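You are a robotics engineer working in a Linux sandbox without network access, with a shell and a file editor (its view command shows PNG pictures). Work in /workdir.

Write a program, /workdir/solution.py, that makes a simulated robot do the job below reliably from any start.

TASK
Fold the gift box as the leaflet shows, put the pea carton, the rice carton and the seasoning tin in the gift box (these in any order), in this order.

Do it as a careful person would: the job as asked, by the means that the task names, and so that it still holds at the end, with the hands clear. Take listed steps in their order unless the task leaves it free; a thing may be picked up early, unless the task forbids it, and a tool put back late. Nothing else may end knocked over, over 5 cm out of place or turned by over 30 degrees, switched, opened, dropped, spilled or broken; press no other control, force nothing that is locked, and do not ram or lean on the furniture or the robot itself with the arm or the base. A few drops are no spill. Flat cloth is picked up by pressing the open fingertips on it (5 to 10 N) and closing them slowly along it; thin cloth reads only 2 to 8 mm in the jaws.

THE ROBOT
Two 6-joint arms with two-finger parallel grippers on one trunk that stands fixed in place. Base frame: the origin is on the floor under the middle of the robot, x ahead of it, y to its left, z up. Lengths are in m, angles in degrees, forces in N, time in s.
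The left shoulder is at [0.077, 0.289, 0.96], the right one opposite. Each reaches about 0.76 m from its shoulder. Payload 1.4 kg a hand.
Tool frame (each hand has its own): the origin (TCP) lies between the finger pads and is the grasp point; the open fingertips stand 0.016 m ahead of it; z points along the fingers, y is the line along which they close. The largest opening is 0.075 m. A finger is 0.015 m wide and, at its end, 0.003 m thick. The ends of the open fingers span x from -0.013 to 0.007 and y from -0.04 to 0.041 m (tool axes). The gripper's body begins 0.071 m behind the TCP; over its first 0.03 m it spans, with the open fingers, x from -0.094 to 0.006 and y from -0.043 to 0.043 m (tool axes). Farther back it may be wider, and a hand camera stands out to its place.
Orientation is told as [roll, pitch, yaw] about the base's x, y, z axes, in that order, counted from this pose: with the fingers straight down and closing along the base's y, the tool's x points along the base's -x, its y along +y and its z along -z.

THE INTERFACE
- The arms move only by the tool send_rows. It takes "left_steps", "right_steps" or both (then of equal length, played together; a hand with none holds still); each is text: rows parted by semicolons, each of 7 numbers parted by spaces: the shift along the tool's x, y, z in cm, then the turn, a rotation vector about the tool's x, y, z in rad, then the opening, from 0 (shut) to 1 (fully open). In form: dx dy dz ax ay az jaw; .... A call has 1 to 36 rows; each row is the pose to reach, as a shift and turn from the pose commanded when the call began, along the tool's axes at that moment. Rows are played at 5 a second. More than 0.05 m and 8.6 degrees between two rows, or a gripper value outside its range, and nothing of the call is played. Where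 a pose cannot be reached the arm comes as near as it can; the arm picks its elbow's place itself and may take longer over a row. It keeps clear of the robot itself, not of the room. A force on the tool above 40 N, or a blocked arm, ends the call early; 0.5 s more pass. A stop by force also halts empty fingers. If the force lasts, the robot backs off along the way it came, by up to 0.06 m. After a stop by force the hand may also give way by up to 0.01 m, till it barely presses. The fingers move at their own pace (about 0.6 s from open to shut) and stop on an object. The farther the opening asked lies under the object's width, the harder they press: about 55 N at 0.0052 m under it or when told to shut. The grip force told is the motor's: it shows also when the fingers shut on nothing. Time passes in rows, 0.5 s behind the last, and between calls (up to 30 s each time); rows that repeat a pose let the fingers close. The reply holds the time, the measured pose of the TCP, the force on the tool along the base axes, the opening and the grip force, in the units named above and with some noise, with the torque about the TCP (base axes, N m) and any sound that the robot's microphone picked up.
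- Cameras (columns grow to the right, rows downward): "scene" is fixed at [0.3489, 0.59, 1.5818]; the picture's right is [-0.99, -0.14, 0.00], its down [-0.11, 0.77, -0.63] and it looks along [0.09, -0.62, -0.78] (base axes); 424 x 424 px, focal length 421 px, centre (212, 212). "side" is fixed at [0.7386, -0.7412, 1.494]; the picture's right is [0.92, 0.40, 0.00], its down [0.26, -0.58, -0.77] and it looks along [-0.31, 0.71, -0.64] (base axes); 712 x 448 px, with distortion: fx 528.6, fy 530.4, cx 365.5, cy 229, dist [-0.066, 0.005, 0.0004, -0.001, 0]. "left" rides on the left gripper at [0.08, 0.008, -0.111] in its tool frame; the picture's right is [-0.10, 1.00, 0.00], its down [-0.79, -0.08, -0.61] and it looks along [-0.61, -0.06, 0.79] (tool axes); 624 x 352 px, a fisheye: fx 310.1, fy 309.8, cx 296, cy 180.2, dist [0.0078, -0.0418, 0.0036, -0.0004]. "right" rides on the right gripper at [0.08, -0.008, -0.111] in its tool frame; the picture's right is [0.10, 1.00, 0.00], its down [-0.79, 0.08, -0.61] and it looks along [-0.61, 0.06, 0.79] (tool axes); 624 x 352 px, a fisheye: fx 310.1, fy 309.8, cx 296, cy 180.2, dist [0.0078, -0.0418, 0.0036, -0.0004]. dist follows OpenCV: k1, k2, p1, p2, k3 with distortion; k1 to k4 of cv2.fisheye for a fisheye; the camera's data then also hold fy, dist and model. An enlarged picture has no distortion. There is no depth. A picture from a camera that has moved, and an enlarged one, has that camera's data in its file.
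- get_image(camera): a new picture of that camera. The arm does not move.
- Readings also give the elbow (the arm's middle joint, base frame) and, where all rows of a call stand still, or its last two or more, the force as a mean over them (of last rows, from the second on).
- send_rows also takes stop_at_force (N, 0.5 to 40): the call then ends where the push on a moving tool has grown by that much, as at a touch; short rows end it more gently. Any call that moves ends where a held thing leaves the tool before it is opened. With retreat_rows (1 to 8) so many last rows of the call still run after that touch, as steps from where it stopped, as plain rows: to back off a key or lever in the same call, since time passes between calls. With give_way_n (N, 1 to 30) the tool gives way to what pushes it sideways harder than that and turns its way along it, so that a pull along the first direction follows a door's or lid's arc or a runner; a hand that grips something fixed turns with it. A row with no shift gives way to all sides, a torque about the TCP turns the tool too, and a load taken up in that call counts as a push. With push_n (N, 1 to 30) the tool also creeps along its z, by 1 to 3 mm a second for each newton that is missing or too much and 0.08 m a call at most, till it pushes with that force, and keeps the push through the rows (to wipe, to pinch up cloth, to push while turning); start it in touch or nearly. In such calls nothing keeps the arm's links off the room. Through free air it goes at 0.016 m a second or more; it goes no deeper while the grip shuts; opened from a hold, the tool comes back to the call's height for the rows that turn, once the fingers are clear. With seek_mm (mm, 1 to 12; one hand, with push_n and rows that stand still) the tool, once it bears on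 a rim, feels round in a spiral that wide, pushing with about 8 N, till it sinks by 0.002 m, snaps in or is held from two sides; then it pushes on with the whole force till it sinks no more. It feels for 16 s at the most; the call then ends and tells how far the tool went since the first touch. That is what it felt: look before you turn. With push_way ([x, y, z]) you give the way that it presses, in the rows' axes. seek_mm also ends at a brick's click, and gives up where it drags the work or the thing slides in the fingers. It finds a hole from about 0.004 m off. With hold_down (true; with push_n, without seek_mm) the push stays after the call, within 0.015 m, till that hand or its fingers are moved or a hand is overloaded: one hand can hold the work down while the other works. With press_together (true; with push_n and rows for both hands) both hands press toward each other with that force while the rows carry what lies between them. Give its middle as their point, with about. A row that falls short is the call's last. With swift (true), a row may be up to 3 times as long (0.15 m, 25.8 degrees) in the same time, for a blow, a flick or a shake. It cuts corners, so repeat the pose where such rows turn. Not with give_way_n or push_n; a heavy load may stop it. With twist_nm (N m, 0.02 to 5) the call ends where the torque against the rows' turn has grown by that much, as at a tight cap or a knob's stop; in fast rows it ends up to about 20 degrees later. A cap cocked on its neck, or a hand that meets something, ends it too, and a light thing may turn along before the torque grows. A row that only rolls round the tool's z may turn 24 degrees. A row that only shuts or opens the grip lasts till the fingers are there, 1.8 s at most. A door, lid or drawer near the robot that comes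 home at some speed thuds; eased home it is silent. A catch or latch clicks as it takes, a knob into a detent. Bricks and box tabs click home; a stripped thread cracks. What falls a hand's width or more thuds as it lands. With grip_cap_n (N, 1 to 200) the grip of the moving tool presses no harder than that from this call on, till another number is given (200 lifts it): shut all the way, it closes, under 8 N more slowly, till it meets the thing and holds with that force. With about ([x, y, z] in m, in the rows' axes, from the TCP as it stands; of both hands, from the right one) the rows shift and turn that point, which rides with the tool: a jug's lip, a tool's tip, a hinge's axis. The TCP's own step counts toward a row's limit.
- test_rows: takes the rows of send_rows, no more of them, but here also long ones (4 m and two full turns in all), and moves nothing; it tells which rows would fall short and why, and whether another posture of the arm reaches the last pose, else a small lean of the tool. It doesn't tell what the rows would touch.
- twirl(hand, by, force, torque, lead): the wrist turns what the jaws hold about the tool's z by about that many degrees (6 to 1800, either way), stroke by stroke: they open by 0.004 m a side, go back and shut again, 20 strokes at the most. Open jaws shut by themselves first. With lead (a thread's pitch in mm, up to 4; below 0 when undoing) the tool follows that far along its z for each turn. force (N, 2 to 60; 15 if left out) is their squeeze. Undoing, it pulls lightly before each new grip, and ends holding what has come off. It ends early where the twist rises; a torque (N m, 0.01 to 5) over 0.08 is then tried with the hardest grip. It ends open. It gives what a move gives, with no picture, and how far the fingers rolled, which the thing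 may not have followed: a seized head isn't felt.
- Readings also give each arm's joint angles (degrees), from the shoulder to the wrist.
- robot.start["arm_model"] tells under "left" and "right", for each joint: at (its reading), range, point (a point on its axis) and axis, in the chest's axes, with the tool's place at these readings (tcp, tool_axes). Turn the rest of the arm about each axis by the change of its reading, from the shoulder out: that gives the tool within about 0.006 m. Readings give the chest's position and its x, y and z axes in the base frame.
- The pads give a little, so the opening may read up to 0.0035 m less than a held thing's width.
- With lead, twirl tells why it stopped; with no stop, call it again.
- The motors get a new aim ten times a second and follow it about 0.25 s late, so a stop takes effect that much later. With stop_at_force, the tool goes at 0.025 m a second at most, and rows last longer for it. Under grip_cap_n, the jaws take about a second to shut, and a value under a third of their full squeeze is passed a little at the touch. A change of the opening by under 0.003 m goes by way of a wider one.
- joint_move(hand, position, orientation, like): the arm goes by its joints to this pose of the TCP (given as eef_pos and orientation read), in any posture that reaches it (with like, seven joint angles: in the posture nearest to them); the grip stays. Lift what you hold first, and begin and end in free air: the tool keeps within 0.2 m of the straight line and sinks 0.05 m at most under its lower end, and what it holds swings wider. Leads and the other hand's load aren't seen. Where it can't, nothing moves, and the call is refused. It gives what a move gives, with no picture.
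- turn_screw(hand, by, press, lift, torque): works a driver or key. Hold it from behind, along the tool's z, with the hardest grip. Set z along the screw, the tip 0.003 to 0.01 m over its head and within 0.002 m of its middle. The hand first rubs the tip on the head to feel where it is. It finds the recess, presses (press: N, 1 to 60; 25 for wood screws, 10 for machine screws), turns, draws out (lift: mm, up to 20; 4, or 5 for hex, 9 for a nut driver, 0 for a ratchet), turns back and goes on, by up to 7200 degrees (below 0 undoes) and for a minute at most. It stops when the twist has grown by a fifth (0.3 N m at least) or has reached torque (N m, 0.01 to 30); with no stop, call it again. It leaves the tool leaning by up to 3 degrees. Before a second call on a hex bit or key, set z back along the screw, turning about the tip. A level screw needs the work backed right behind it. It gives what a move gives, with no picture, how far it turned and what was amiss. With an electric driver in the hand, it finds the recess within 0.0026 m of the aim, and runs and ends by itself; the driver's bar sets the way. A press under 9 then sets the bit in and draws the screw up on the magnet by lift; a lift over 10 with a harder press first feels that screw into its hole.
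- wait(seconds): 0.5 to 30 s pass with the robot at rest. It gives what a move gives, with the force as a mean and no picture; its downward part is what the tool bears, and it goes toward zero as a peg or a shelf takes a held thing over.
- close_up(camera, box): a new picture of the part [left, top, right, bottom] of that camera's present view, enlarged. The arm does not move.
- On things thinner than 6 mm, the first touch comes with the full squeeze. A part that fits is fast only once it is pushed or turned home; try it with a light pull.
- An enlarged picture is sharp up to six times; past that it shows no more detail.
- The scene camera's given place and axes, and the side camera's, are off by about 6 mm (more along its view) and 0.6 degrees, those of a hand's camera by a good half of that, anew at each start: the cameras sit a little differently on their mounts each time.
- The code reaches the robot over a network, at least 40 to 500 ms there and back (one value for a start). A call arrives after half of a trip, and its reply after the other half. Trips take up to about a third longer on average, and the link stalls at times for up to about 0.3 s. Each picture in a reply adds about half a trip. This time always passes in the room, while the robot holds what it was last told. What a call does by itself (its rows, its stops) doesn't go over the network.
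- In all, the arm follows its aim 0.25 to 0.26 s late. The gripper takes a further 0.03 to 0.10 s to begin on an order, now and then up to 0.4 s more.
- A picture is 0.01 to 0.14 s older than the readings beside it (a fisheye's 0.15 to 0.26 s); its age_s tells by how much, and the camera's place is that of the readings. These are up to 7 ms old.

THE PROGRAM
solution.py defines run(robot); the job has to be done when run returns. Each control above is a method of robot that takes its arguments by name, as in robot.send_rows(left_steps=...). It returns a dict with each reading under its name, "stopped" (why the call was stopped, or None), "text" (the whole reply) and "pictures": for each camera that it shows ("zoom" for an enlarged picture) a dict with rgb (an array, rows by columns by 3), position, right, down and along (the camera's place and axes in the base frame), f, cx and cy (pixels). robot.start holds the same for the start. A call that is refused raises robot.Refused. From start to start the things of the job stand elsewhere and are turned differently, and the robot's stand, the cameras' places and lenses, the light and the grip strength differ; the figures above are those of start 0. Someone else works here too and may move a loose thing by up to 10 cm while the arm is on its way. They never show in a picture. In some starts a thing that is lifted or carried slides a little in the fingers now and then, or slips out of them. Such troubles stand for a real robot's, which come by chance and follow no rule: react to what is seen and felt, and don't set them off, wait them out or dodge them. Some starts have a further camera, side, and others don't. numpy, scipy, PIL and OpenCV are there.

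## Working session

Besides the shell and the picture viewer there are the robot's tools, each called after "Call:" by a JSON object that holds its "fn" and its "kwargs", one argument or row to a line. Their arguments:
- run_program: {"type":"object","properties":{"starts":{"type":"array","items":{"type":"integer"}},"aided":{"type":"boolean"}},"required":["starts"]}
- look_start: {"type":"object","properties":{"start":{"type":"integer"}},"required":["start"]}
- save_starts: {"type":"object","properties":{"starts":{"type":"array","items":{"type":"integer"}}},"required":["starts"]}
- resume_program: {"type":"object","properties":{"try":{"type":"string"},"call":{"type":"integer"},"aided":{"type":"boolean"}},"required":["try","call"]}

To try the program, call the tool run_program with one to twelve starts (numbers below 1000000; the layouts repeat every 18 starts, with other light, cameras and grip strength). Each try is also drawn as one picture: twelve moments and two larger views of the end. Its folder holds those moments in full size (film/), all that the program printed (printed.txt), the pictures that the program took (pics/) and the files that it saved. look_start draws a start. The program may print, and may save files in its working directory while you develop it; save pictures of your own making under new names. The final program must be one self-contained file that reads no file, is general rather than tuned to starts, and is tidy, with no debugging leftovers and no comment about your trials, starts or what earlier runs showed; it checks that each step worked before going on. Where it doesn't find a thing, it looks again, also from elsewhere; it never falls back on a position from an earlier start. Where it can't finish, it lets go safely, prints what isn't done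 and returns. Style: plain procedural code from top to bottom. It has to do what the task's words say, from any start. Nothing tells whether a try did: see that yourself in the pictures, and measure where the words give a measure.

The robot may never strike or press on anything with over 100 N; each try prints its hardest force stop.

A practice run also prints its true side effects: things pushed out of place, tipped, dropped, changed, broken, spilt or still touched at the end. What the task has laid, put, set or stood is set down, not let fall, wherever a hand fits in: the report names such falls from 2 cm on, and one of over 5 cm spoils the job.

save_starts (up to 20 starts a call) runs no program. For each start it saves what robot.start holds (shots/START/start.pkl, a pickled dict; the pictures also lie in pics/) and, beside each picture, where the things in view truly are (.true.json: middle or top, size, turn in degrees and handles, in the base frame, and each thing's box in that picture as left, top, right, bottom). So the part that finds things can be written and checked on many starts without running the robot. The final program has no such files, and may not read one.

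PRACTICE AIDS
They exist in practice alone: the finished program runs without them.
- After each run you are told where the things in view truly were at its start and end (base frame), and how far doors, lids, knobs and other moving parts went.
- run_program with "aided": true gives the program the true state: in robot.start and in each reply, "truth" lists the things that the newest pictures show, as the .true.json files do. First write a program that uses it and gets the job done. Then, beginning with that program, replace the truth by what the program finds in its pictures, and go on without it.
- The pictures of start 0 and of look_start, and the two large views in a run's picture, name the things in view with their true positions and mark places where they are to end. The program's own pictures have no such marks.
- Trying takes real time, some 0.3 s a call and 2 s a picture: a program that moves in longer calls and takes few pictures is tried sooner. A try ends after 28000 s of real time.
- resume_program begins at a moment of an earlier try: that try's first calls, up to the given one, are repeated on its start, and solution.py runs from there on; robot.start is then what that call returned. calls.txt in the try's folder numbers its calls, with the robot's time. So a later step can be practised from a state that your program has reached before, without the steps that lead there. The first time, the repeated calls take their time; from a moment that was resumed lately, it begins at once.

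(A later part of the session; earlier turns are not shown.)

```bash
cd /workdir; ./mk.sh; cat src/a_base.py src/b_model.py
```

```text
"""Fold the gift box as its leaflet shows, then set the two cartons and the tin in it.

Lengths are in mm, angles in degrees, poses are 4 x 4 matrices. The box frame lies on the table
under the middle of the box's floor, with Y along the box and Z up.
"""
from types import SimpleNamespace

import cv2
import numpy as np
from scipy.spatial.transform import Rotation

HANDS = ('left', 'right')
OPEN = 75.0                                     # widest opening of the jaws
TIP = np.array([0.0, 0.0, 16.0])                # between the fingertips, in the tool frame
UP = np.array([0.0, 0.0, 1.0])
DOWN = np.diag([-1.0, 1.0, -1.0])               # tool axes at roll = pitch = yaw = 0
JOINTS = [0, 1, 3, 4, 5, 6]                     # the joints that move, of the seven that are read
STIFFNESS = np.array([80, 80, 80, 10, 10, 10])  # of those joints, N m / rad

S = SimpleNamespace()                           # the robot and what is known of the scene
inv = np.linalg.inv


class Trouble(Exception):
    """A step did not work, even after retries."""


# ---------------------------------------------------------------- geometry

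def vec(*values):
    return np.array(values, float)


def sin(angle):
    return np.sin(np.radians(angle))


def cos(angle):
    return np.cos(np.radians(angle))


def wrap(angle, period=360):
    return (angle + period / 2) % period - period / 2


def spin(axis, angle):
    """Rotation matrix about 'x', 'y' or 'z'."""
    i, j = {'x': (1, 2), 'y': (2, 0), 'z': (0, 1)}[axis]
    R = np.eye(3)
    R[i, i] = R[j, j] = cos(angle)
    R[j, i], R[i, j] = sin(angle), -sin(angle)
    return R


def frame(R=None, p=(0, 0, 0)):
    T = np.eye(4)
    T[:3, 3] = p
    if R is not None:
        T[:3, :3] = R
    return T


def shift(x=0, y=0, z=0):
    return frame(p=(x, y, z))


def turn(axis, angle):
    return frame(spin(axis, angle))


def apply(T, points):
    return np.asarray(points, float) @ T[:3, :3].T + T[:3, 3]


def about(R, pivot):
    return frame(R, pivot - R @ pivot)


def rotvec(R):
    return Rotation.from_matrix(R).as_rotvec(degrees=True)


def rotmat(v):
    return Rotation.from_rotvec(v, degrees=True).as_matrix()


def heading(T):
    """Direction of a level frame's Y axis, counted from the base's x."""
    return np.degrees(np.arctan2(T[1, 1], T[0, 1]))


def level_frame(x, y, direction):
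    return frame(spin('z', direction - 90), (x, y, S.table))


# ---------------------------------------------------------------- arm model

def forward(hand, q):
    """Tool pose and Jacobian (mm and rad for each rad) at these joint angles."""
    model = S.model[hand]
    T = shift(*S.chest)
    points, axes = [], []
    for joint, angle in zip(JOINTS, q):
        point, axis = 1000 * vec(*model['point'][joint]), vec(*model['axis'][joint])
        axis /= np.linalg.norm(axis)
        points.append(apply(T, point))
        axes.append(T[:3, :3] @ axis)
        T = T @ about(rotmat(axis * (angle - model['at'][joint])), point)
    T = T @ frame(rotmat(rotvec(np.array(model['tool_axes']).T)), 1000 * vec(*model['tcp']))
    return T, np.vstack([np.cross(axes, T[:3, 3] - points).T, np.transpose(axes)])


def joints_for(hand, T):
    q = vec(*S.reply[hand + '_joint angles'])[JOINTS]
    scale = vec(.001, .001, .001, 1, 1, 1)
    for _ in range(40):
        now, J = forward(hand, q)
        error = np.r_[T[:3, 3] - now[:3, 3], np.radians(rotvec(T[:3, :3] @ now[:3, :3].T))] * scale
        if np.abs(error).max() < 1e-5:
            break
        J = J * scale[:, None]
        step = np.degrees(np.linalg.solve(J.T @ J + 1e-5 * np.eye(6), J.T @ error))
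        q += step * min(1, 20 / np.abs(step).max())
    return q


def room(hand, *poses):
    """The least distance of a joint from its limits in these poses; below 0 if out of reach or at the trunk."""
    limits, least = np.array(S.model[hand]['range'])[JOINTS], 99
    for T in poses:
        q = joints_for(hand, T)
        if np.abs(forward(hand, q)[0] - T).max() > 0.05:
            return -99
        camera, wrist = apply(T, [(80, 0, -111), (-44, 0, -131)])[:, 0]
        least = min(least, *wrap(q) - limits[:, 0], *limits[:, 1] - wrap(q), camera - 180, wrist - 230)
    return least


def loaded(hand, T, force, at=TIP):
    """The command that makes the soft arm, standing at T, exert this force at a point of the tool."""
    q = joints_for(hand, T)
    torque = forward(hand, q)[1].T @ np.r_[force, np.cross(T[:3, :3] @ at, force)] / 1000
    return forward(hand, q + np.degrees(torque / STIFFNESS))[0]


# ---------------------------------------------------------------- moving

def measured(hand):
    R = Rotation.from_euler('xyz', S.reply[hand + '_orientation'], degrees=True).as_matrix()
    return frame(R @ DOWN, 1000 * vec(*S.reply[hand + '_eef_pos']))


def opening(hand):
    return 1000 * S.reply[hand + '_opening']


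def take_reply(reply):
    S.reply = reply
    dbg_reply(reply)
    S.clicks += sum(line.count('click') for line in reply['text'].splitlines() if line.startswith('heard'))
    if reply.get('stopped'):
        S.aim = {hand: measured(hand) for hand in HANDS}
    return reply.get('stopped')


def wait(seconds):
    take_reply(S.robot.wait(seconds=seconds))


def halfway(hand, T):
    q = (vec(*S.reply[hand + '_joint angles'])[JOINTS] + wrap(joints_for(hand, T))) / 2
    return frame(forward(hand, q)[0][:3, :3], (measured(hand)[:3, 3] + T[:3, 3]) / 2)


def travel(hand, goal, may_split=True):
    """Through free air, by the joints. The hand leans about its fingertips where the pose is out of reach."""
    leans = [vec(x, y, 0) for x in range(-30, 31, 10) for y in range(-30, 31, 10)]
    for lean in sorted(leans, key=np.linalg.norm):
        T = about(rotmat(lean), apply(goal, TIP)) @ goal
        if room(hand, T) > 1:
            angles = Rotation.from_matrix(T[:3, :3] @ DOWN).as_euler('xyz', degrees=True)
            try:
                reply = S.robot.joint_move(hand=hand, position=(T[:3, 3] / 1000).tolist(), orientation=angles.tolist())
            except S.robot.Refused:
                dbg('refused %s %s %s room %.0f' % (hand, T[:3, 3], angles, room(hand, T)))
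                if may_split:
                    travel(hand, halfway(hand, T), False)
                    return travel(hand, goal, False)
                continue
            if lean.any(): dbg('leaned %s %s' % (lean, T[:3, 3]))  # dbg
            S.aim[hand] = T
            return take_reply(reply)
    raise Trouble('the %s hand cannot get where it should' % hand)


def move(hand, *poses, jaw=None, step=25, rate=7, rest=0, **options):
    """Straight through these poses, in rows of at most step mm and rate degrees. Tells why it stopped.

    jaw is one opening, or one for each pose."""
    poses = poses or [S.aim[hand]]
    rows, last = [], S.aim[hand]
    for T, width in zip(poses, np.broadcast_to(S.jaw[hand] if jaw is None else jaw, len(poses))):
        way, twist = T[:3, 3] - last[:3, 3], rotvec(last[:3, :3].T @ T[:3, :3])
        count = int(max(np.linalg.norm(way) / step, np.linalg.norm(twist) / rate) - 1e-6) + 1
        rows += [(frame(last[:3, :3] @ rotmat(twist * k / count), last[:3, 3] + way * k / count), width)
                 for k in range(1, count + 1)]
        last = T
    rows += rows[-1:] * rest
    for first in range(0, len(rows), 36):
        part = rows[first:first + 36]
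        steps = [(inv(S.aim[hand]) @ T, width) for T, width in part]
        text = ';'.join(' '.join('%.4f' % v for v in (*D[:3, 3] / 10, *np.radians(rotvec(D[:3, :3])), width / OPEN))
                        for D, width in steps)
        S.aim[hand], S.jaw[hand] = part[-1]
        stopped = take_reply(S.robot.send_rows(**{hand + '_steps': text}, **options))
        if stopped:
            return stopped
    return None


def arrive(hand, T, **options):
    """Move to T in free air and take out what the soft joints lag behind."""
    stopped = move(hand, T, **options)
    if not stopped:
        now = measured(hand)
        way, twist = T[:3, 3] - now[:3, 3], rotvec(T[:3, :3] @ now[:3, :3].T)
        if 1 < np.linalg.norm(way) < 15:
            stopped = move(hand, frame(rotmat(0.7 * twist) @ T[:3, :3], T[:3, 3] + 0.8 * way))
    return stopped


def grip(hand, force=200):
    move(hand, jaw=0, grip_cap_n=force)
    return opening(hand)


def spread(hand, width=OPEN):
    if S.jaw[hand] != width:
        move(hand, jaw=width, grip_cap_n=200)


def relax(hand):
    """Take the load off a hand where it stands."""
    move(hand, measured(hand), step=10, rate=3)


def rise(hand, height):
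    move(hand, shift(z=height) @ S.aim[hand])


# ---------------------------------------------------------------- poses in the box frame

def axes(closing, lean=0, pitch=0):
    """Fingers down with the tool's y heading this way from the box's X; lean lifts the +y finger."""
    return spin('z', closing - 90) @ spin('x', lean) @ DOWN @ spin('y', pitch)


def finger(side, width):
    """The inner face of one fingertip, in the tool frame."""
    return TIP + vec(0, side * width / 2, 0)


def command(hand, T):
    """What the arm has to read when its tool truly is at T."""
    return frame(S.tilt[hand].T @ T[:3, :3], apply(T, TIP) + UP * S.height_error[hand]) @ shift(*-TIP)


def actual(hand):
    """Where the tool truly is."""
    T = measured(hand)
    return frame(S.tilt[hand] @ T[:3, :3], apply(T, TIP) - UP * S.height_error[hand]) @ shift(*-TIP)


def in_box(hand):
    return inv(S.box) @ actual(hand)


def pose(hand, point, R, at=TIP, force=None):
    """The command that puts a point of the tool at a point of the box frame, pressing with a force."""
    T = command(hand, S.box @ frame(R, point) @ shift(*-at))
    return T if force is None else loaded(hand, T, S.box[:3, :3] @ force, at)


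def press(hand, at, force):
    """Press straight down with a point of the tool, from the pose in which the hand now stands."""
    return move(hand, loaded(hand, measured(hand), -UP * force, at), step=6, rate=3, rest=1)


def land(hand, point, R, force, at=TIP):
    """Set both fingertips down, the point between them here, and let the wrist settle on them."""
    arrive(hand, pose(hand, point + UP * 10, R))
    move(hand, pose(hand, point, R), pose(hand, point, R, force=-UP * force), step=6, rate=3)
    press(hand, at, force)
    dbg('land2', hand)
    error = apply(in_box(hand), TIP)[2] - point[2]
    if not -22 < error < 12:
        raise Trouble('the %s hand did not come down where it should' % hand)
    S.height_error[hand] += error
    return in_box(hand)


# ---------------------------------------------------------------- the box and how it looks

HALF_WIDTH, HALF_LENGTH, WALL, CARD = 69, 113, 53, 3
EAR_HINGE = 110
SIDES = (1, -1)
WOOD = np.array([0.2, -0.33])                   # the table's tint in white light
CREASES = ([(kind, s) for kind in ('wall', 'end', 'top', 'inner') for s in SIDES]
           + [('ear', s, e) for s in SIDES for e in SIDES])


def rectangle(x0, x1, y0, y1):
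    return [(x0, y0), (x1, y0), (x1, y1), (x0, y1)]


def panels(angles):
    """The frame (in the box frame) and the outline of every panel at these crease angles."""
    floor = shift(z=CARD / 2)
    parts = [(floor, rectangle(-HALF_WIDTH, HALF_WIDTH, -HALF_LENGTH, HALF_LENGTH))]
    for s in SIDES:
        wall = floor @ np.diag([s, 1, 1, 1]) @ shift(HALF_WIDTH) @ turn('y', -angles['wall', s])
        parts.append((wall, rectangle(0, WALL, -EAR_HINGE, EAR_HINGE)))
        for e in SIDES:
            ear = wall @ np.diag([1, e, 1, 1]) @ shift(y=EAR_HINGE) @ turn('x', angles['ear', s, e])
            parts.append((ear, [(4.5, 0), (51.6, 0), (49.6, 37), (37, 64), (5, 64)]))
        end = floor @ np.diag([1, s, 1, 1]) @ shift(y=HALF_LENGTH) @ turn('x', angles['end', s])
        top = end @ shift(y=WALL) @ turn('x', angles['top', s])
        inner = top @ shift(y=7) @ turn('x', angles['inner', s])
        parts += [(end, rectangle(-HALF_WIDTH, HALF_WIDTH, 0, WALL)), (top, rectangle(-66, 66, 0, 7)),
                  (inner, [(-66, 0), (66, 0), (64, 51), (-64, 51)])]
    return [(T, np.array(outline, float)) for T, outline in parts]


def pixels(picture, points):
    """Where points, given in the camera's frame, show in its picture."""
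    x, y, z = np.moveaxis(points, -1, 0)
    if picture.get('model') == 'fisheye':
        radius = np.hypot(x, y) + 1e-9
        theta = np.arctan2(radius, z)
        bent = theta * np.polyval([*picture['dist'][::-1], 1], theta ** 2)
        u, v = np.where(theta < 1.3, bent, 9) / radius * np.array([x, y])
    else:
        u, v = np.array([x, y]) / np.maximum(z, 1e-3)
        if 'dist' in picture:
            k1, k2, p1, p2, k3 = picture['dist']
            r2 = np.minimum(u * u + v * v, 3)
            gain = np.polyval([k3, k2, k1, 1], r2)
            u, v = (u * gain + 2 * p1 * u * v + p2 * (r2 + 2 * u * u),
                    v * gain + 2 * p2 * u * v + p1 * (r2 + 2 * v * v))
    return np.stack([picture['cx'] + picture['f'] * u, picture['cy'] + picture.get('fy', picture['f']) * v], -1) - 0.5


def colours(picture, uv):
    """Smoothed colours at pixel positions (a grid of them); nan outside the picture."""
    uv = np.clip(uv, -9, 9999).astype(np.float32)
    return cv2.remap(picture['smooth'], uv[..., 0], uv[..., 1], cv2.INTER_LINEAR, borderValue=(np.nan,) * 3)


def redness(rgb):
    """About 0.65 on the card and 0 or less on wood and on grey, in sun and shade."""
    return np.log(rgb[..., 0] * rgb[..., 2] / rgb[..., 1] ** 2)


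def warm(rgb):
    """True on wood and card, not on grey."""
    return rgb[..., 0] > 1.4 * rgb[..., 2]


def tint(rgb):
    return np.log(rgb[..., [0, 2]] / rgb[..., 1:2])


def prepare(camera, picture):
    R = rotmat(rotvec(np.array([picture['right'], picture['down'], picture['along']]).T))
    place = frame(R, 1000 * vec(*picture['position'])) @ shift(*S.mount.get(camera, ()))
    smooth = (cv2.GaussianBlur(picture['rgb'].astype(np.float32), (0, 0), 0.7) + 4) * S.gains.get(camera, 1)
    red = smooth[redness(smooth) > 0.5]
    return dict(picture, pose=place, smooth=smooth, card=np.median(red, 0) if len(red) > 200 else vec(160, 60, 60))


def photograph(camera):
    if camera in HANDS:
        wait(0.6)       # a picture is older than its readings, so the arm has to stand still
    reply = S.robot.get_image(camera=camera)
    dbg_reply(reply)
    return prepare(camera, reply['pictures'][camera])


def shadow(picture, points):
    """The pixels that a convex body with these corners covers."""
    uv = np.clip(pixels(picture, apply(inv(picture['pose']), points)), -2000, 2000)
    hull = cv2.convexHull(np.round(16 * uv).astype(np.int32))
    return cv2.fillConvexPoly(np.zeros(picture['rgb'].shape[:2], np.uint8), hull, 1, shift=4).view(bool)


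def grow(mask, reach):
    return cv2.dilate(mask.astype(np.uint8), np.ones((2 * reach + 1,) * 2, np.uint8)).view(bool)


def own_fingers(picture, hand, tool):
    """The pixels that the gripper covers in its camera's picture."""
    outline = ((6, -1.5, 19), (6, 5.5, 19), (6, 28.5, -56), (6, 12.5, -85), (-70, -2.5, -62))
    parts = [[(x, side * (opening(hand) / 2 + y), z) for x, y, z in outline] for side in SIDES]
    parts.append([(8, y, z) for y in (-52, 0, 52) for z in (-62, -95)])
    return np.any([shadow(picture, apply(tool, part)) for part in parts], 0)


def past_fingers(hand):
    """A new picture with the gripper blanked out."""
    picture = photograph(hand)
    picture['smooth'][own_fingers(picture, hand, measured(hand)) & ~warm(picture['smooth'])] = np.nan
    return picture


def white_balance(picture):
    """The gains that give the table, the warmer half of what shows where it is, its usual colour."""
    x, y = np.meshgrid(np.arange(310, 520, 10), np.arange(-500, 500, 10))
    rgb = colours(picture, pixels(picture, apply(inv(picture['pose']), np.dstack([x, y, 0 * x + S.table]))))
    tints = tint(rgb[redness(rgb) < 0.25])
    warmth = tints[:, 0] - tints[:, 1]
    red, blue = np.exp(WOOD - np.median(tints[warmth >= np.median(warmth)], 0))
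    return np.float32([red, 1, blue])


def find_fingertip(picture, uv, side):
    """The pixel of the dark fingertip that is expected near uv; None without a light background."""
    u, v = np.round(uv).astype(int)
    patch = cv2.resize(picture['smooth'][v - 18:v + 44, u - 30:u + 31, 0], None, fx=4, fy=4,
                       interpolation=cv2.INTER_CUBIC)
    row, column = 4 * 54, 4 * (30 + 10 * side)
    dark = np.median(patch[row - 8:row + 8, column - 8:column + 8])
    light = np.median(patch[:40, 60:180])
    labels = cv2.connectedComponents((patch < (dark + light) / 2).astype(np.uint8))[1]
    rows, columns = np.nonzero(labels == labels[row, column])
    if light < 1.4 * dark or rows.min() < 4:
        return None
    return vec(u - 30, v - 18) + (vec(columns[rows < rows.min() + 12].mean(), rows.min()) + 0.5) / 4 - 0.5


def calibrate_mount(hand):
    """Find how the hand's camera sits from where it sees its own open fingertips."""
    if hand in S.mount:
        return
    picture = photograph(hand)
    tips = apply(inv(picture['pose']) @ measured(hand), [(6.2, 39.4 * side, 16) for side in SIDES])
    seen = [find_fingertip(picture, uv, side) for uv, side in zip(pixels(picture, tips), SIDES)]
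    if any(uv is None for uv in seen):
        return
    J = np.array([(pixels(picture, tips - e) - pixels(picture, tips)).ravel() for e in np.eye(3)]).T
    error = (np.array(seen) - pixels(picture, tips)).ravel()
    offset = np.linalg.solve(J.T @ J + np.eye(3) / 30, J.T @ error)
    dbg('mount %s %s %s' % (hand, offset.round(1), (J @ offset - error).round(1)))
    if np.abs(J @ offset - error).max() < 2 and np.linalg.norm(offset) < 18:
        S.mount[hand] = offset


def on_panels(parts, index, local):
    T = np.array([part[0] for part in parts])[index]
    return np.einsum('nij,nj->ni', T[:, :3, :3], local) + T[:, :3, 3]


def hits_card(parts, eye, points):
    """Whether the rays from the eye through these points meet any panel."""
    hit = np.zeros(len(points), bool)
    for T, outline in parts:
        start = apply(inv(T), eye)
        ray = apply(inv(T), points) - start
        edge = np.roll(outline, -1, 0) - outline
        for z in (-CARD / 2, 0, CARD / 2):
            reach = (z - start[2]) / np.where(abs(ray[:, 2]) < 1e-9, 1e-9, ray[:, 2])
            spot = (start[:2] + reach[:, None] * ray[:, :2])[:, None] - outline
            hit |= (reach > 0) & (edge[:, 0] * spot[..., 1] >= edge[:, 1] * spot[..., 0]).all(1)
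    return hit


def silhouette(picture, box, parts):
    """Points of the box's outline in a picture: panel, place on it, pixel, outward normal, weight."""
    view = inv(picture['pose']) @ box
    eye = inv(view)[:3, 3]
    rows = []
    for i, (T, outline) in enumerate(parts):
        own = apply(inv(T), eye)
        for p, q in zip(outline, np.roll(outline, -1, 0)):
            count = max(1, int(np.linalg.norm(q - p) / 5))
            along = (q - p) / np.linalg.norm(q - p)
            out = vec(along[1], -along[0])
            face = -np.sign(own[2] * (out @ (own[:2] - p)))
            rows += [(i, *(p + (k + 0.5) / count * (q - p)), face * CARD / 2, *along, 0, *out, face, np.sign(own[2]))
                     for k in range(count)]
    rows = np.array(rows)
    index, local = rows[:, 0].astype(int), rows[:, 1:4]
    points = on_panels(parts, index, local)
    along, out = (on_panels(parts, index, local + rows[:, k:k + 3]) - points for k in (4, 7))
    across = np.cross(along, points - eye)
    across *= (np.sign((across * out).sum(1)) / (np.linalg.norm(across, axis=1) + 1e-9))[:, None]
    pixel = np.linalg.norm(points - eye, axis=1, keepdims=True) / picture['f']
    keep = ~hits_card(parts, eye, points + across * pixel) & ~hits_card(parts, eye, points + 4 * across * pixel)
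    local[:, 2] = rows[:, 10] * CARD / 2        # the cut edges are brown: the red ends on the near face
    points = on_panels(parts, index, local)
    uv = pixels(picture, apply(view, points))
    tangent = pixels(picture, apply(view, points + along)) - uv
    length = np.linalg.norm(tangent, axis=1) + 1e-9
    normal = tangent[:, ::-1] * [1, -1] / length[:, None]
    normal *= np.sign(((pixels(picture, apply(view, points + across)) - uv) * normal).sum(1))[:, None]
    keep &= (uv > 3).all(1) & (uv < vec(*picture['rgb'].shape[1::-1]) - 4).all(1)
    return index[keep], local[keep], uv[keep], normal[keep], np.minimum(1, 1.25 * length[keep])


def find_edges(picture, uv, normal, reach):
    """How far along each normal the card's red ends on wood or something lighter; nan where it does not."""
    steps = np.arange(-reach - 4, reach + 12.1)
    rgb = colours(picture, uv[:, None] + steps[None, :, None] * normal[:, None])
    k = np.arange(3, len(steps) - 12)
    goes_on = np.any([redness(rgb[:, k + d] + rgb[:, k + d + 1]) > 0.35 for d in (6, 8, 10)], 0)
    inside, outside = (rgb[:, k - 2] + rgb[:, k - 1]) / 2, (rgb[:, k + 2] + rgb[:, k + 3]) / 2
    before, after = ((rgb[:, k + d] - (inside + outside) / 2) @ [1, -2, 1] for d in (0, 1))
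    light = outside[..., 1] > inside[..., 1] * np.where(warm(outside), 0.6, 1.15)
    edge = ((redness(inside) > 0.4) & (redness(inside) - redness(outside) > 0.45) & (redness(outside) < 0.3)
            & light & (before >= 0) & (after < 0) & ~goes_on)
    at = np.where(edge, steps[k] + before / np.where(edge, before - after, 1), np.inf)
    nearest = at[np.arange(len(uv)), np.abs(at).argmin(1)]
    return np.where(np.isfinite(nearest), nearest, np.nan)


def fit_box(picture, box, angles, doubt, loose, pivot):
    """Fit the box's pose (doubt: x, y, z, roll, pitch, yaw) and its loose creases to a picture."""
    view = inv(picture['pose'])
    sigma = np.r_[doubt, list(loose.values())]
    x = np.zeros(len(sigma))

    def state(x):
        T = shift(*x[:3]) @ about(rotmat(np.r_[x[3:5], 0]), pivot) @ box @ turn('z', x[5])
        return T, {**angles, **{name: angles[name] + change for name, change in zip(loose, x[6:])}}

    for reach in (36, 30, 24, 18, 12, 8, 5, 3, 3):
        T, now = state(x)
        index, local, uv, normal, weight = silhouette(picture, T, panels(now))
        error = find_edges(picture, uv, normal, reach) if len(uv) else np.zeros(0)
        seen = ~np.isnan(error)
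        if seen.sum() < 10:
            return None
        index, local, uv, normal, weight, error = (v[seen] for v in (index, local, uv, normal, weight, error))
        J = []
        for nudge in 0.01 * np.eye(len(x)):
            T, now = state(x + nudge)
            moved = pixels(picture, apply(view @ T, on_panels(panels(now), index, local)))
            J.append(((moved - uv) * normal).sum(1) / 0.01)
        J, change, scale = np.transpose(J), np.zeros(len(x)), max(0.5, reach / 6)
        for width in scale * vec(3, 3, 1, 1, 1, 1):
            w = weight / (1 + ((error - J @ change) / width) ** 2) / (3 * scale) ** 2
            H = J.T @ (J * w[:, None]) + np.diag(sigma ** -2.0)
            change = np.linalg.solve(H, J.T @ (w * error) - x / sigma ** 2)
        x += change
    T, now = state(x)
    matched = uv[abs(error) < 2]
    traced = len(np.unique(matched // 7, axis=0))       # edges that show on top of each other count once
    return SimpleNamespace(box=T, angles=now, matched=len(matched), traced=traced, misfit=misfit(picture, T, panels(now)),
                           change=x, doubt=np.sqrt(np.diag(inv(H))))


def misfit(picture, box, parts):
    """The area that shows card where the model has none, or wood where it has some, as a share of the card."""
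    view = inv(picture['pose']) @ box
    x, y = np.meshgrid(np.arange(-140, 141, 4), np.arange(-240, 241, 4))
    ground = np.dstack([x, y, 0 * x])
    shown = card_evidence(picture, pixels(picture, apply(view, ground)))
    mouth = [(shift(z=WALL), np.array(rectangle(-HALF_WIDTH, HALF_WIDTH, -EAR_HINGE, EAR_HINGE)))]
    covered, within = (hits_card(some, inv(view)[:3, 3], ground.reshape(-1, 3)).reshape(x.shape) for some in (parts, mouth))
    labels = cv2.connectedComponents(grow(covered | (shown == 1), 2).astype(np.uint8))[1]
    card = (shown == 1) & np.isin(labels, labels[covered])      # the leaflet shows red too
    return solid(np.where(covered, (shown == -1) & ~within, card)).sum() / (card.sum() + 1)


def solid(mask):
    """A mask without its specks and thin lines."""
    return cv2.morphologyEx(mask.astype(np.uint8), cv2.MORPH_OPEN, np.ones((3, 3), np.uint8))


def card_evidence(picture, uv):
    """1 where pixels show the card, -1 where they show bare wood, else 0 (it may be hidden there)."""
    rgb = colours(picture, uv)
    red, green, blue = np.moveaxis(rgb / picture['card'], -1, 0)
    return (redness(rgb) > 0.45) * 1.0 - ((redness(rgb) < 0.2) & (green > 1.2) & (red > 0.58 * blue))


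def search_box(pictures):
    """The level pose in which the box, folded as it now is, best covers the red in these pictures."""
    cell, margin = 6, 45
    x, y = np.meshgrid(np.arange(-150, S.leaflet + 210, cell), np.arange(-450, 900, cell), indexing='ij')
    points = np.vstack([apply(T, np.c_[0.7 * outline + 0.3 * outline.mean(0), np.zeros(len(outline))])
                        for T, outline in panels(S.angles)]
                       + [[(u, v, CARD) for u in (-60, 0, 60) for v in (-100, -50, 0, 50, 100)]]
                       + [on_panels(panels(S.angles), [i] * 5, np.c_[[46] * 5, np.linspace(-80, 80, 5), [0] * 5])
                          for i in (1, 7)])
    layer = np.round(points[:, 2] / 12).astype(int)
    maps = {k: sum(card_evidence(p, pixels(p, apply(inv(p['pose']), np.dstack([x, y, 0 * x + S.table + 12 * k]))))
                   for p in pictures) for k in set(layer)}
    maps = {k: cv2.GaussianBlur(m, (0, 0), 1.2) for k, m in maps.items()}
    best = (-np.inf, None)
    for direction in heading(S.box) + np.arange(-88, 90, 4):
        steps = np.round(points @ spin('z', direction - 90).T / cell).astype(int)[:, :2] + margin
        score = sum(maps[k][i:i + len(x) - 2 * margin, j:j + x.shape[1] - 2 * margin] for k, (i, j) in zip(layer, steps))
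        i, j = np.add(np.unravel_index(score.argmax(), score.shape), margin)
        if score.max() > best[0]:
            best = (score.max(), level_frame(x[i, j], y[i, j], direction))
    return best[1] if best[0] > 0.3 * len(points) else None


def look(hand, loose={}, guesses=[{}], picture=None, near=None):
    """Measure the box, and with it the hand's own tilt and height error. None if it is not as thought.

    loose tells how unsure some crease angles are; guesses are other angles to begin from."""
    picture = picture or past_fingers(hand)
    tip = apply(measured(hand), TIP)
    start = about(S.tilt[hand].T, tip) @ shift(z=S.height_error[hand]) @ (S.box if near is None else near)
    fits = [fit_box(picture, start, {**S.angles, **guess}, [15, 15, 5, 2, 2, 5], loose, tip) for guess in guesses]
    merit = lambda fit: fit.traced * (1 - 5 * fit.misfit) + 4 * (fit is fits[0]) - 0.05 * apart(fit.box, start) ** 2
    fit = max(filter(None, fits), key=merit, default=None)
    dbg_fit(picture, fit, loose)
    if fit is None or fit.matched < 30 or fit.misfit > 0.04:
        return None
    S.tilt[hand] = rotmat(np.degrees(np.cross(fit.box[:3, 2], UP)))
    box = about(S.tilt[hand], tip) @ fit.box
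    S.height_error[hand] = box[2, 3] - S.table
    S.box, S.angles = level_frame(*box[:2, 3], heading(box)), fit.angles
    return fit


def find_box(hand, loose={}, guesses=[{}], picture=None):
    """Look for the box afresh, with the fixed cameras too."""
    picture = picture or past_fingers(hand)
    box = search_box([picture] + [photograph(camera) for camera in S.fixed_cameras])
    return None if box is None else look(hand, loose, guesses, picture, box)


def apart(a, b):
    """How far the ends of the box lie apart in two poses."""
    ends = [(0, HALF_LENGTH * e, 0) for e in SIDES]
    return np.linalg.norm(apply(a, ends) - apply(b, ends), axis=1).max()


def sight(hand, spot, R, loose={}, guesses=[{}]):
    """Hold the hand over this spot of the box and measure the box from there."""
    for lift in (0, 0, 50, 25):
        expected = S.box
        travel(hand, pose(hand, spot + UP * lift, R))
        if (look(hand, loose, guesses) or find_box(hand, loose, guesses)) and apart(expected, S.box) < 40:
            return
    raise Trouble('the box cannot be made out')


def begin(robot):
    S.robot, S.reply = robot, robot.start
    if 'left_eef_pos' not in S.reply: wait(0.5)  # dbg
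    S.model = robot.start['arm_model']
    S.chest = 1000 * vec(*S.reply['chest position'])
    S.aim = {hand: measured(hand) for hand in HANDS}
    S.jaw = dict.fromkeys(HANDS, OPEN)
    S.tilt = dict.fromkeys(HANDS, np.eye(3))
    S.height_error = dict.fromkeys(HANDS, 0.0)
    S.gains, S.mount, S.goods = {}, {}, {}
    S.clicks, S.packed, S.lookouts = 0, set(), LOOKOUTS
    S.holding = S.curled = S.squeezed = S.folded = False
    S.angles = dict.fromkeys(CREASES, 0.0)
    S.table, S.leaflet = 740.0, 650
    S.box = np.eye(4)
    S.fixed_cameras = [name for name in ('scene', 'side') if name in robot.start['pictures']]
    for camera, picture in robot.start['pictures'].items():
        S.gains[camera] = white_balance(prepare(camera, picture))
    dbg_reply(robot.start)
```

```bash
cd /workdir; cat src/c_drag.py src/d_walls.py src/g_main.py src/z_dbg.py
```

```text
# ---------------------------------------------------------------- sliding the flat blank

def between(start, goal, share):
    return level_frame(*(start[:2, 3] + share * (goal[:2, 3] - start[:2, 3])),
                       heading(start) + share * wrap(heading(goal) - heading(start)))


def drag(hand, goal, load=16):
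    """Press both fingertips on the flat card, each on a panel of its own, and slide the box to a pose."""
    start = S.box
    grasps = [(vec(95 * s, 128 * e, CARD), axes(closing)) for s in SIDES for e in SIDES for closing in (90, -90)
              if apply(goal, (95 * s, 128 * e, 0))[0] > S.table_edge + 45]
    spot, R = max(grasps, key=lambda grasp: room(hand, *[between(start, goal, share) @ frame(grasp[1], grasp[0] + TIP)
                                                        for share in (0, 0.5, 1)]))
    spread(hand)
    sight(hand, spot + UP * 100, R)
    T = land(hand, spot, R, load)
    spot, R = apply(T, TIP), T[:3, :3]
    start, friction = S.box, 0.3
    count = int(max(np.linalg.norm(goal - start) / 12, abs(wrap(heading(goal) - heading(start))) / 4)) + 1
    for first in range(0, count, 4):
        path = []
        for k in range(first + 1, min(first + 4, count) + 1):
            before = apply(S.box, spot)
            S.box = between(start, goal, k / count)
            ahead = spot - apply(inv(S.box), before)
            path.append(pose(hand, spot, R, TIP, load * (friction * ahead / np.linalg.norm(ahead) - UP)))
        stopped = move(hand, *path)
        dbg('drag', hand)
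        lag = apply(in_box(hand), TIP) - spot
        if stopped or np.linalg.norm(lag) > 35:
            break
        S.height_error[hand] += lag[2]
        force = S.reply[hand + '_contact_force']
        friction = np.clip(np.hypot(*force[:2]) / max(force[2], 1), 0.2, 0.5)
    S.box = S.box @ shift(*lag[:2])
    relax(hand)
    rise(hand, 90)


def survey_table():
    """Find the blank, and how much free table there is between its front edge and the leaflet."""
    hand = 'left'
    for x, y, yaw in ((None,) * 3, (330, 200, 0), (380, 330, -60), (380, 100, 0)):
        if x:
            travel(hand, frame(spin('z', yaw) @ DOWN, (x, y, S.table + 220)))
        calibrate_mount(hand)
        if find_box(hand):
            break
    else:
        raise Trouble('the box is not to be seen')
    extent = np.vstack([apply(S.box @ T, np.c_[outline, 0 * outline[:, 0]]) for T, outline in panels(S.angles)])[:, 0]
    travel(hand, frame(spin('z', 90) @ DOWN, (380, 270, S.table + 220)))
    calibrate_mount(hand)
    look(hand)
    picture = sort_pixels(hand)
    x, y = np.meshgrid(np.arange(100, 720, 5), np.arange(180, 480, 10), indexing='ij')
    uv = pixels(picture, apply(inv(picture['pose']), np.dstack([x, y, 0 * x + S.table]))).astype(np.float32)
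    free, grey = (cv2.remap(mask.astype(np.uint8), uv[..., 0], uv[..., 1], cv2.INTER_NEAREST).sum(1)
                  for mask in (picture['wood'] | picture['card'], picture[TIN]))
    blocked = x[grey > 2 + 0.2 * free, 0]
    S.table_edge = blocked[blocked < extent.min() + 20].max(initial=100)
    S.leaflet = blocked[blocked > extent.max() - 20].min(initial=720)
    S.turning_spot = (max(min(S.leaflet - 245, 330), S.table_edge + 60, 275), 305)
    dbg('edge %.0f leaflet %.0f blank %.0f %.0f' % (S.table_edge, S.leaflet, extent.min(), extent.max())); dbg_good(picture, TIN, None, 0)


# ---------------------------------------------------------------- the long walls

def pinch(hand, edge, closing, side, tilt=42, cap=16, load=25):
    """Crease a flat panel: one finger pins the card behind its hinge, the other draws its edge up."""
    R = axes(closing, -2.3 * side)
    outward = side * axes(closing)[:, 1]
    point = edge + outward * (6 - OPEN / 2) + UP * CARD / 2
    spread(hand)
    land(hand, point, R, load, finger(-side, 0.25 * OPEN))
    width = grip(hand, cap)
    dbg('pinch', hand)
    if width > 50:
        T, pin = in_box(hand), finger(-side, width)
        move(hand, *[pose(hand, apply(T, pin), rotmat(np.cross(outward, UP) * lean) @ T[:3, :3], pin,
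                          -3 * outward - load * UP) for lean in np.arange(6, tilt + 1, 6)], rate=8.5)
        dbg('   tilt', hand)
    spread(hand)
    move(hand, measured(hand), shift(z=40) @ measured(hand) @ shift(z=-30), step=15)


def wall_axes(s, lean):
    """Jaws across a long wall, the hand leaning this far toward the middle of the box."""
    return axes(180, -s * lean)


def along_wall():
    """The place along the walls where the left arm works most freely."""
    return np.clip(max(325, S.table_edge + 45) - S.box[0, 3], -50, 70)


def look_at_wall(s, *guesses):
    """Measure the box from over a low wall, or from its middle, where a high one is not seen edge on."""
    spot = vec(s * 60, along_wall(), 95) if guesses[0] < 45 else vec(0, along_wall(), 115)
    spread('left')
    sight('left', spot, wall_axes(s, 0), {('wall', s): 8, ('wall', -s): 2}, [{('wall', s): angle} for angle in guesses])
    return S.angles['wall', s]


def fold_wall(hand, s, peak):
    """Take a partly raised wall between the jaws, bend it far inward and hold it there till the crease has set."""
    angle, depth = S.angles['wall', s], 16
    first, radius = max(angle, 45), WALL - depth
    hinge = vec(s * HALF_WIDTH, along_wall(), CARD / 2)
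    on_wall = lambda a, r: hinge + r * vec(s * cos(a), 0, sin(a))
    bent = lambda a: pose(hand, on_wall(a, radius), wall_axes(s, a - 90), force=-UP * np.interp(a, [45, 90, 138, 156], [0, 3, 8, 24]))
    edge, R, at = on_wall(angle, WALL), wall_axes(s, first - 90), TIP + vec(0, -s * 7, -depth)
    travel(hand, pose(hand, edge, R, at + UP * 60))
    arrive(hand, pose(hand, edge, R, at + UP * (depth + 10)), jaw=30)
    move(hand, pose(hand, edge, R, at), step=8)
    dbg('astride', hand)
    move(hand, bent(first), jaw=0, step=5, rest=3, grip_cap_n=200)
    dbg('gripped', hand)
    if not 1 < opening(hand) < 6:
        raise Trouble('the left hand missed the wall')
    angles = np.linspace(first, peak, int((peak - first) / 5) + 2)
    move(hand, *map(bent, angles), rate=8.5)
    dbg('over', hand)
    wait(7)
    dbg('held', hand)
    move(hand, *map(bent, np.linspace(peak, sprung(peak), 12)), rate=8.5)
    spread(hand, 30)
    move(hand, measured(hand) @ shift(z=-50))
    S.angles['wall', s] = sprung(peak)
    for e in SIDES:
        S.angles['ear', s, e] = np.interp(peak, [140, 153], [0, -20])


def sprung(peak):
    """The angle to which a crease springs back after it was held at this one."""
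    return 0.57 * peak


def lay_lengthwise():
    """Bring the box to point away from the robot, so that the hand can lean far across it."""
    for _ in range(6):
        goal = level_frame(*S.turning_spot, 180 * round(heading(S.box) / 180))
        if np.linalg.norm(goal[:2, 3] - S.box[:2, 3]) < 30 and abs(wrap(heading(goal) - heading(S.box))) < 15:
            if abs(wrap(heading(S.box))) > 90:
                swap_ends()
            return
        if max(S.angles['wall', s] for s in SIDES) > 60:
            carry(goal)
        else:
            drag('left', goal)
        spread('left')
        sight('left', vec(0, 0, 150), S.box[:3, :3].T @ spin('z', -60) @ DOWN)
    raise Trouble('the blank does not slide into place')


def raise_wall(s, peak):
    guesses = [S.angles['wall', s], 25, 55]
    for _ in range(7):
        lay_lengthwise()
        angle = look_at_wall(s, *guesses)
        if angle > 70:
            return
        if angle < 14:
            pinch('left', vec(s * (HALF_WIDTH + WALL * cos(angle)), along_wall(), 0), 180, -s)
            guesses = [20, 5, 35]
        else:
            fold_wall('left', s, peak)
            guesses = [sprung(peak), 55, 25]
    raise Trouble('a long wall does not stay up')


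# ---------------------------------------------------------------- the job

def back_off():
    """Let go and lift both hands clear."""
    S.holding = False
    for hand in HANDS:
        relax(hand)
        spread(hand, np.clip(opening(hand) + 12, 30, OPEN))
        if measured(hand)[2, 3] < S.table + 150:
            move(hand, S.aim[hand] @ shift(z=-50), shift(z=50) @ S.aim[hand] @ shift(z=-50))
    for hand in HANDS:
        park(hand)


def attempt(step, *arguments, tries=4):
    """Do a step; where it fails, back off and begin it again."""
    for tries_left in reversed(range(tries)):
        try:
            return step(*arguments)
        except (Trouble, S.robot.Refused) as trouble:
            dbg('TROUBLE %s: %s' % (step.__name__, trouble), *HANDS)
            back_off()
            if not tries_left:
                raise


def fold_box():
    attempt(survey_table)
    calibrate_mount('right')
    survey_goods(GOODS)
    park('right')
    S.bench = clear_pose(max(345, S.table_edge + 105), 235, 88)
    dbg('bench %s' % S.bench[:2, 3])
    attempt(raise_wall, 1, 156)
    attempt(raise_wall, -1, 140)
    dbg_save()
    for _ in SIDES:
        swap_ends()
        release()
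        attempt(fold_ears)
        dbg_save()
    attempt(close_end)
    dbg_save()
    swap_ends()
    attempt(close_end)
    S.folded = True
    dbg_save()


def pack_box():
    S.lookouts = LOOKOUTS
    survey_goods(GOODS)
    park('right')
    attempt(carry, clear_pose(max(350, S.table_edge + 120), 70, 145))
    park('left')
    dbg_save()
    for _ in range(4):
        for name in GOODS:
            if name not in S.packed and (name in S.goods or survey_goods([name])):
                try:
                    attempt(pack, name, tries=2)
                except (Trouble, S.robot.Refused):
                    del S.goods[name]
        S.packed = attempt(check_packed)
        dbg('packed %s' % S.packed, 'right')
        if len(S.packed) == len(GOODS):
            return
    raise Trouble('not everything could be put in the box')


def run(robot):
    begin(robot)
    try:
        fold_box()
        pack_box()
        park('right')
    except (Trouble, robot.Refused) as trouble:
        dbg('GAVE UP %s' % trouble)
        back_off()
        undone = ['the folding of the box'] * (not S.folded) + ['the ' + name for name in GOODS if name not in S.packed]
        print('Stopped: %s. Not done: %s.' % (trouble, ', '.join(undone)))


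import re, pickle
np.set_printoptions(precision=1, suppress=True, linewidth=200)
LOG = open('log.txt', 'w'); LOG2 = open('moves.txt', 'w'); LAST = {}; TR = {}; SEEN = set(); CNT = [0]
def dbg_reply(r):
    if r.get('truth'):
        SEEN.clear()
        for t in r['truth']: TR[t['name']] = t; SEEN.add(t['name'])
    if 'left_eef_pos' in r and r is not S.robot.start:
        CNT[0] += 1
        for h in HANDS:
            if not hasattr(S, 'aim'): break
            if h in LAST and np.abs(LAST[h] - np.r_[measured(h)[:3, 3], opening(h)]).max() < 0.6: continue
            LAST[h] = np.r_[measured(h)[:3, 3], opening(h)]
            D = S.aim[h][:3, 3] - measured(h)[:3, 3]
            print('%5.1f %s at %s rpy %s aim-at %s rot %s F %s M %s o%.1f g%.0f q %s' % (r['time_s'], h[0], measured(h)[:3, 3], vec(*r[h + '_orientation']), D, rotvec(S.aim[h][:3, :3] @ measured(h)[:3, :3].T), vec(*r[h + '_contact_force']), r[h + '_wrist_torque'], opening(h), r[h + '_finger_force'], vec(*r[h + '_joint angles'])[JOINTS].round()), file=LOG2, flush=True)
        ex = [l[:130] for l in r['text'].split('\n') if not re.match(r'(left|right|chest|time|stops)[_ ]', l) and 'as much as was asked' not in l and l.strip()]
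        for l in r['text'].split('\n'):
            if 'as much as was asked' in l: print('      ', l[:200], file=LOG2)
        if ex: print('   !!', ex, file=LOG, flush=True)
def true_angles():
    if 'gift box' not in TR or not hasattr(S, 'box'): return {}
    b = TR['gift box']; flip = 1 if abs(wrap(b['yaw'] - heading(S.box))) < 90 else -1
    out = {}
    for n, t in TR.items():
        if 'now' not in t or not n.startswith('gift box '): continue
        w = n.split()[2:]; e = flip * (1 if 'right' in w else -1); s = flip * (1 if 'front' in w else -1)
        k = ('ear', s, e) if 'ear' in w else ('end', e) if 'outer' in w else ('top', e) if 'top' in w else ('inner', e) if 'inner' in w else ('wall', s)
        out[k] = (t['now'], n in SEEN)
    return out
def nm(k): return k[0][0].replace('e', 'E' if k[0] == 'end' else 'e') + ''.join('+' if v > 0 else '-' for v in k[1:])
def dbg(tag, *hands):
    s = '%4.0f %s' % (S.reply['time_s'], tag)
    for h in hands:
        T = in_box(h); y = T[:3, 1]
        s += ' | %s tip %s lean %.1f F %s o%.1f g%.0f' % (h[0], apply(T, TIP), np.degrees(np.arcsin(y[2])), (S.box[:3, :3].T @ S.reply[h + '_contact_force']).round(), opening(h), S.reply[h + '_finger_force'])
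    if hands and 'gift box' in TR:
        b = TR['gift box']; s += ' | box %s h%.0f t%s ' % ([round(v * 1000) for v in b['centre']], wrap(b['yaw'] - heading(S.box), 180) + heading(S.box), b['tilt'])
        s += ' '.join('%s%s%.0f' % (nm(k), '=' if seen else '?', v) for k, (v, seen) in sorted(true_angles().items()) if abs(v) > 1.5)
    print(s, file=LOG, flush=True)
NF = [0]
def dbg_fit(pic, fit, loose):
    NF[0] += 1; t = true_angles()
    pickle.dump(dict(pic={k: v for k, v in pic.items() if k != 'smooth'}, S={k: v for k, v in vars(S).items() if k != 'robot' and k != 'reply'}, reply={k: v for k, v in S.reply.items() if k != 'pictures'}, loose=loose, truth=t, fit=fit), open('fit%03d.pkl' % NF[0], 'wb'))
    if fit is None: return dbg('fit%d none' % NF[0])
    dbg('fit%d %d/%.3f d%s sd%s ' % (NF[0], fit.matched, fit.misfit, fit.change[:6], fit.doubt[:3]) + ' '.join('%s %.0f~%.0f(%s)' % (nm(k), fit.angles[k], d, '%.0f' % t[k][0] if k in t else '') for k, d in zip(loose, fit.doubt[6:])))
def dbg_snap(name, cam, P=None, r=200):
    if P is None: p = S.robot.get_image(camera=cam); dbg_reply(p); p = p['pictures'][cam]
    else:
        if cam not in S.__dict__.setdefault('dbgcam', {}) or cam in HANDS: S.dbgcam[cam] = {k: v for k, v in prepare(cam, S.robot.get_image(camera=cam)['pictures'][cam]).items() if k != 'smooth'}
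        pic = S.dbgcam[cam]; Q = apply(inv(pic['pose']), P); uv = pixels(pic, Q); w = pic['f'] * r / Q[2]; H, W = pic['rgb'].shape[:2]
        p = S.robot.close_up(camera=cam, box=[int(max(0, uv[0] - w)), int(max(0, uv[1] - w)), int(min(W, uv[0] + w)), int(min(H, uv[1] + w))]); dbg_reply(p); p = p['pictures']['zoom']
    NF[0] += 1; cv2.imwrite('s%03d_%s.png' % (NF[0], name), p['rgb'][:, :, ::-1])
def dbg_true_box(want):
    b = TR['gift box']; S.box = level_frame(b['centre'][0] * 1000, b['centre'][1] * 1000, wrap(b['yaw'] - want, 180) + want)
def dbg_save():
    NF[0] += 1; dbg('SAVE state%03d' % NF[0])
    pickle.dump({k: v for k, v in vars(S).items() if k not in ('robot', 'reply', 'dbgcam')}, open('state%03d.pkl' % NF[0], 'wb'))
def dbg_load(blob):
    import base64; vars(S).update(pickle.loads(base64.b64decode(blob)))
def dbg_good(pic, name, place, match):
    NF[0] += 1; t = TR.get(name)
    s = 'good%d %s match %.2f' % (NF[0], name[:4], match)
    if place is not None:
        s += ' at %s yaw %.0f' % (place[:3, 3], heading(place) - 90)
        if t: s += ' err %s %.0f%s' % (place[:3, 3] - 1000 * vec(*t['centre']), wrap(heading(place) - 90 - t['yaw'], 180), '' if name in SEEN else '?')
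    dbg(s)
    im = pic['rgb'][:, :, ::-1].copy(); im[pic['hidden']] //= 2
    for mask, col in ((pic[name], (255, 0, 0)), (None if place is None else shadow(pic, apply(place, corners(name))), (255, 0, 255))):
        if mask is not None: cv2.drawContours(im, cv2.findContours(mask.astype(np.uint8), cv2.RETR_LIST, cv2.CHAIN_APPROX_NONE)[0], -1, col, 1)
    cv2.putText(im, '%.2f' % match, (5, 340), 0, 0.7, (0, 255, 255), 2); cv2.imwrite('g%03d.png' % NF[0], im)
    pickle.dump(dict(pic={k: v for k, v in pic.items() if k in ('rgb', 'position', 'right', 'down', 'along', 'f', 'fy', 'cx', 'cy', 'dist', 'model')}, S={k: v for k, v in vars(S).items() if k not in ('robot', 'reply', 'dbgcam')}, reply={k: v for k, v in S.reply.items() if k != 'pictures'}, name=name, truth=t), open('good%03d.pkl' % NF[0], 'wb'))
```

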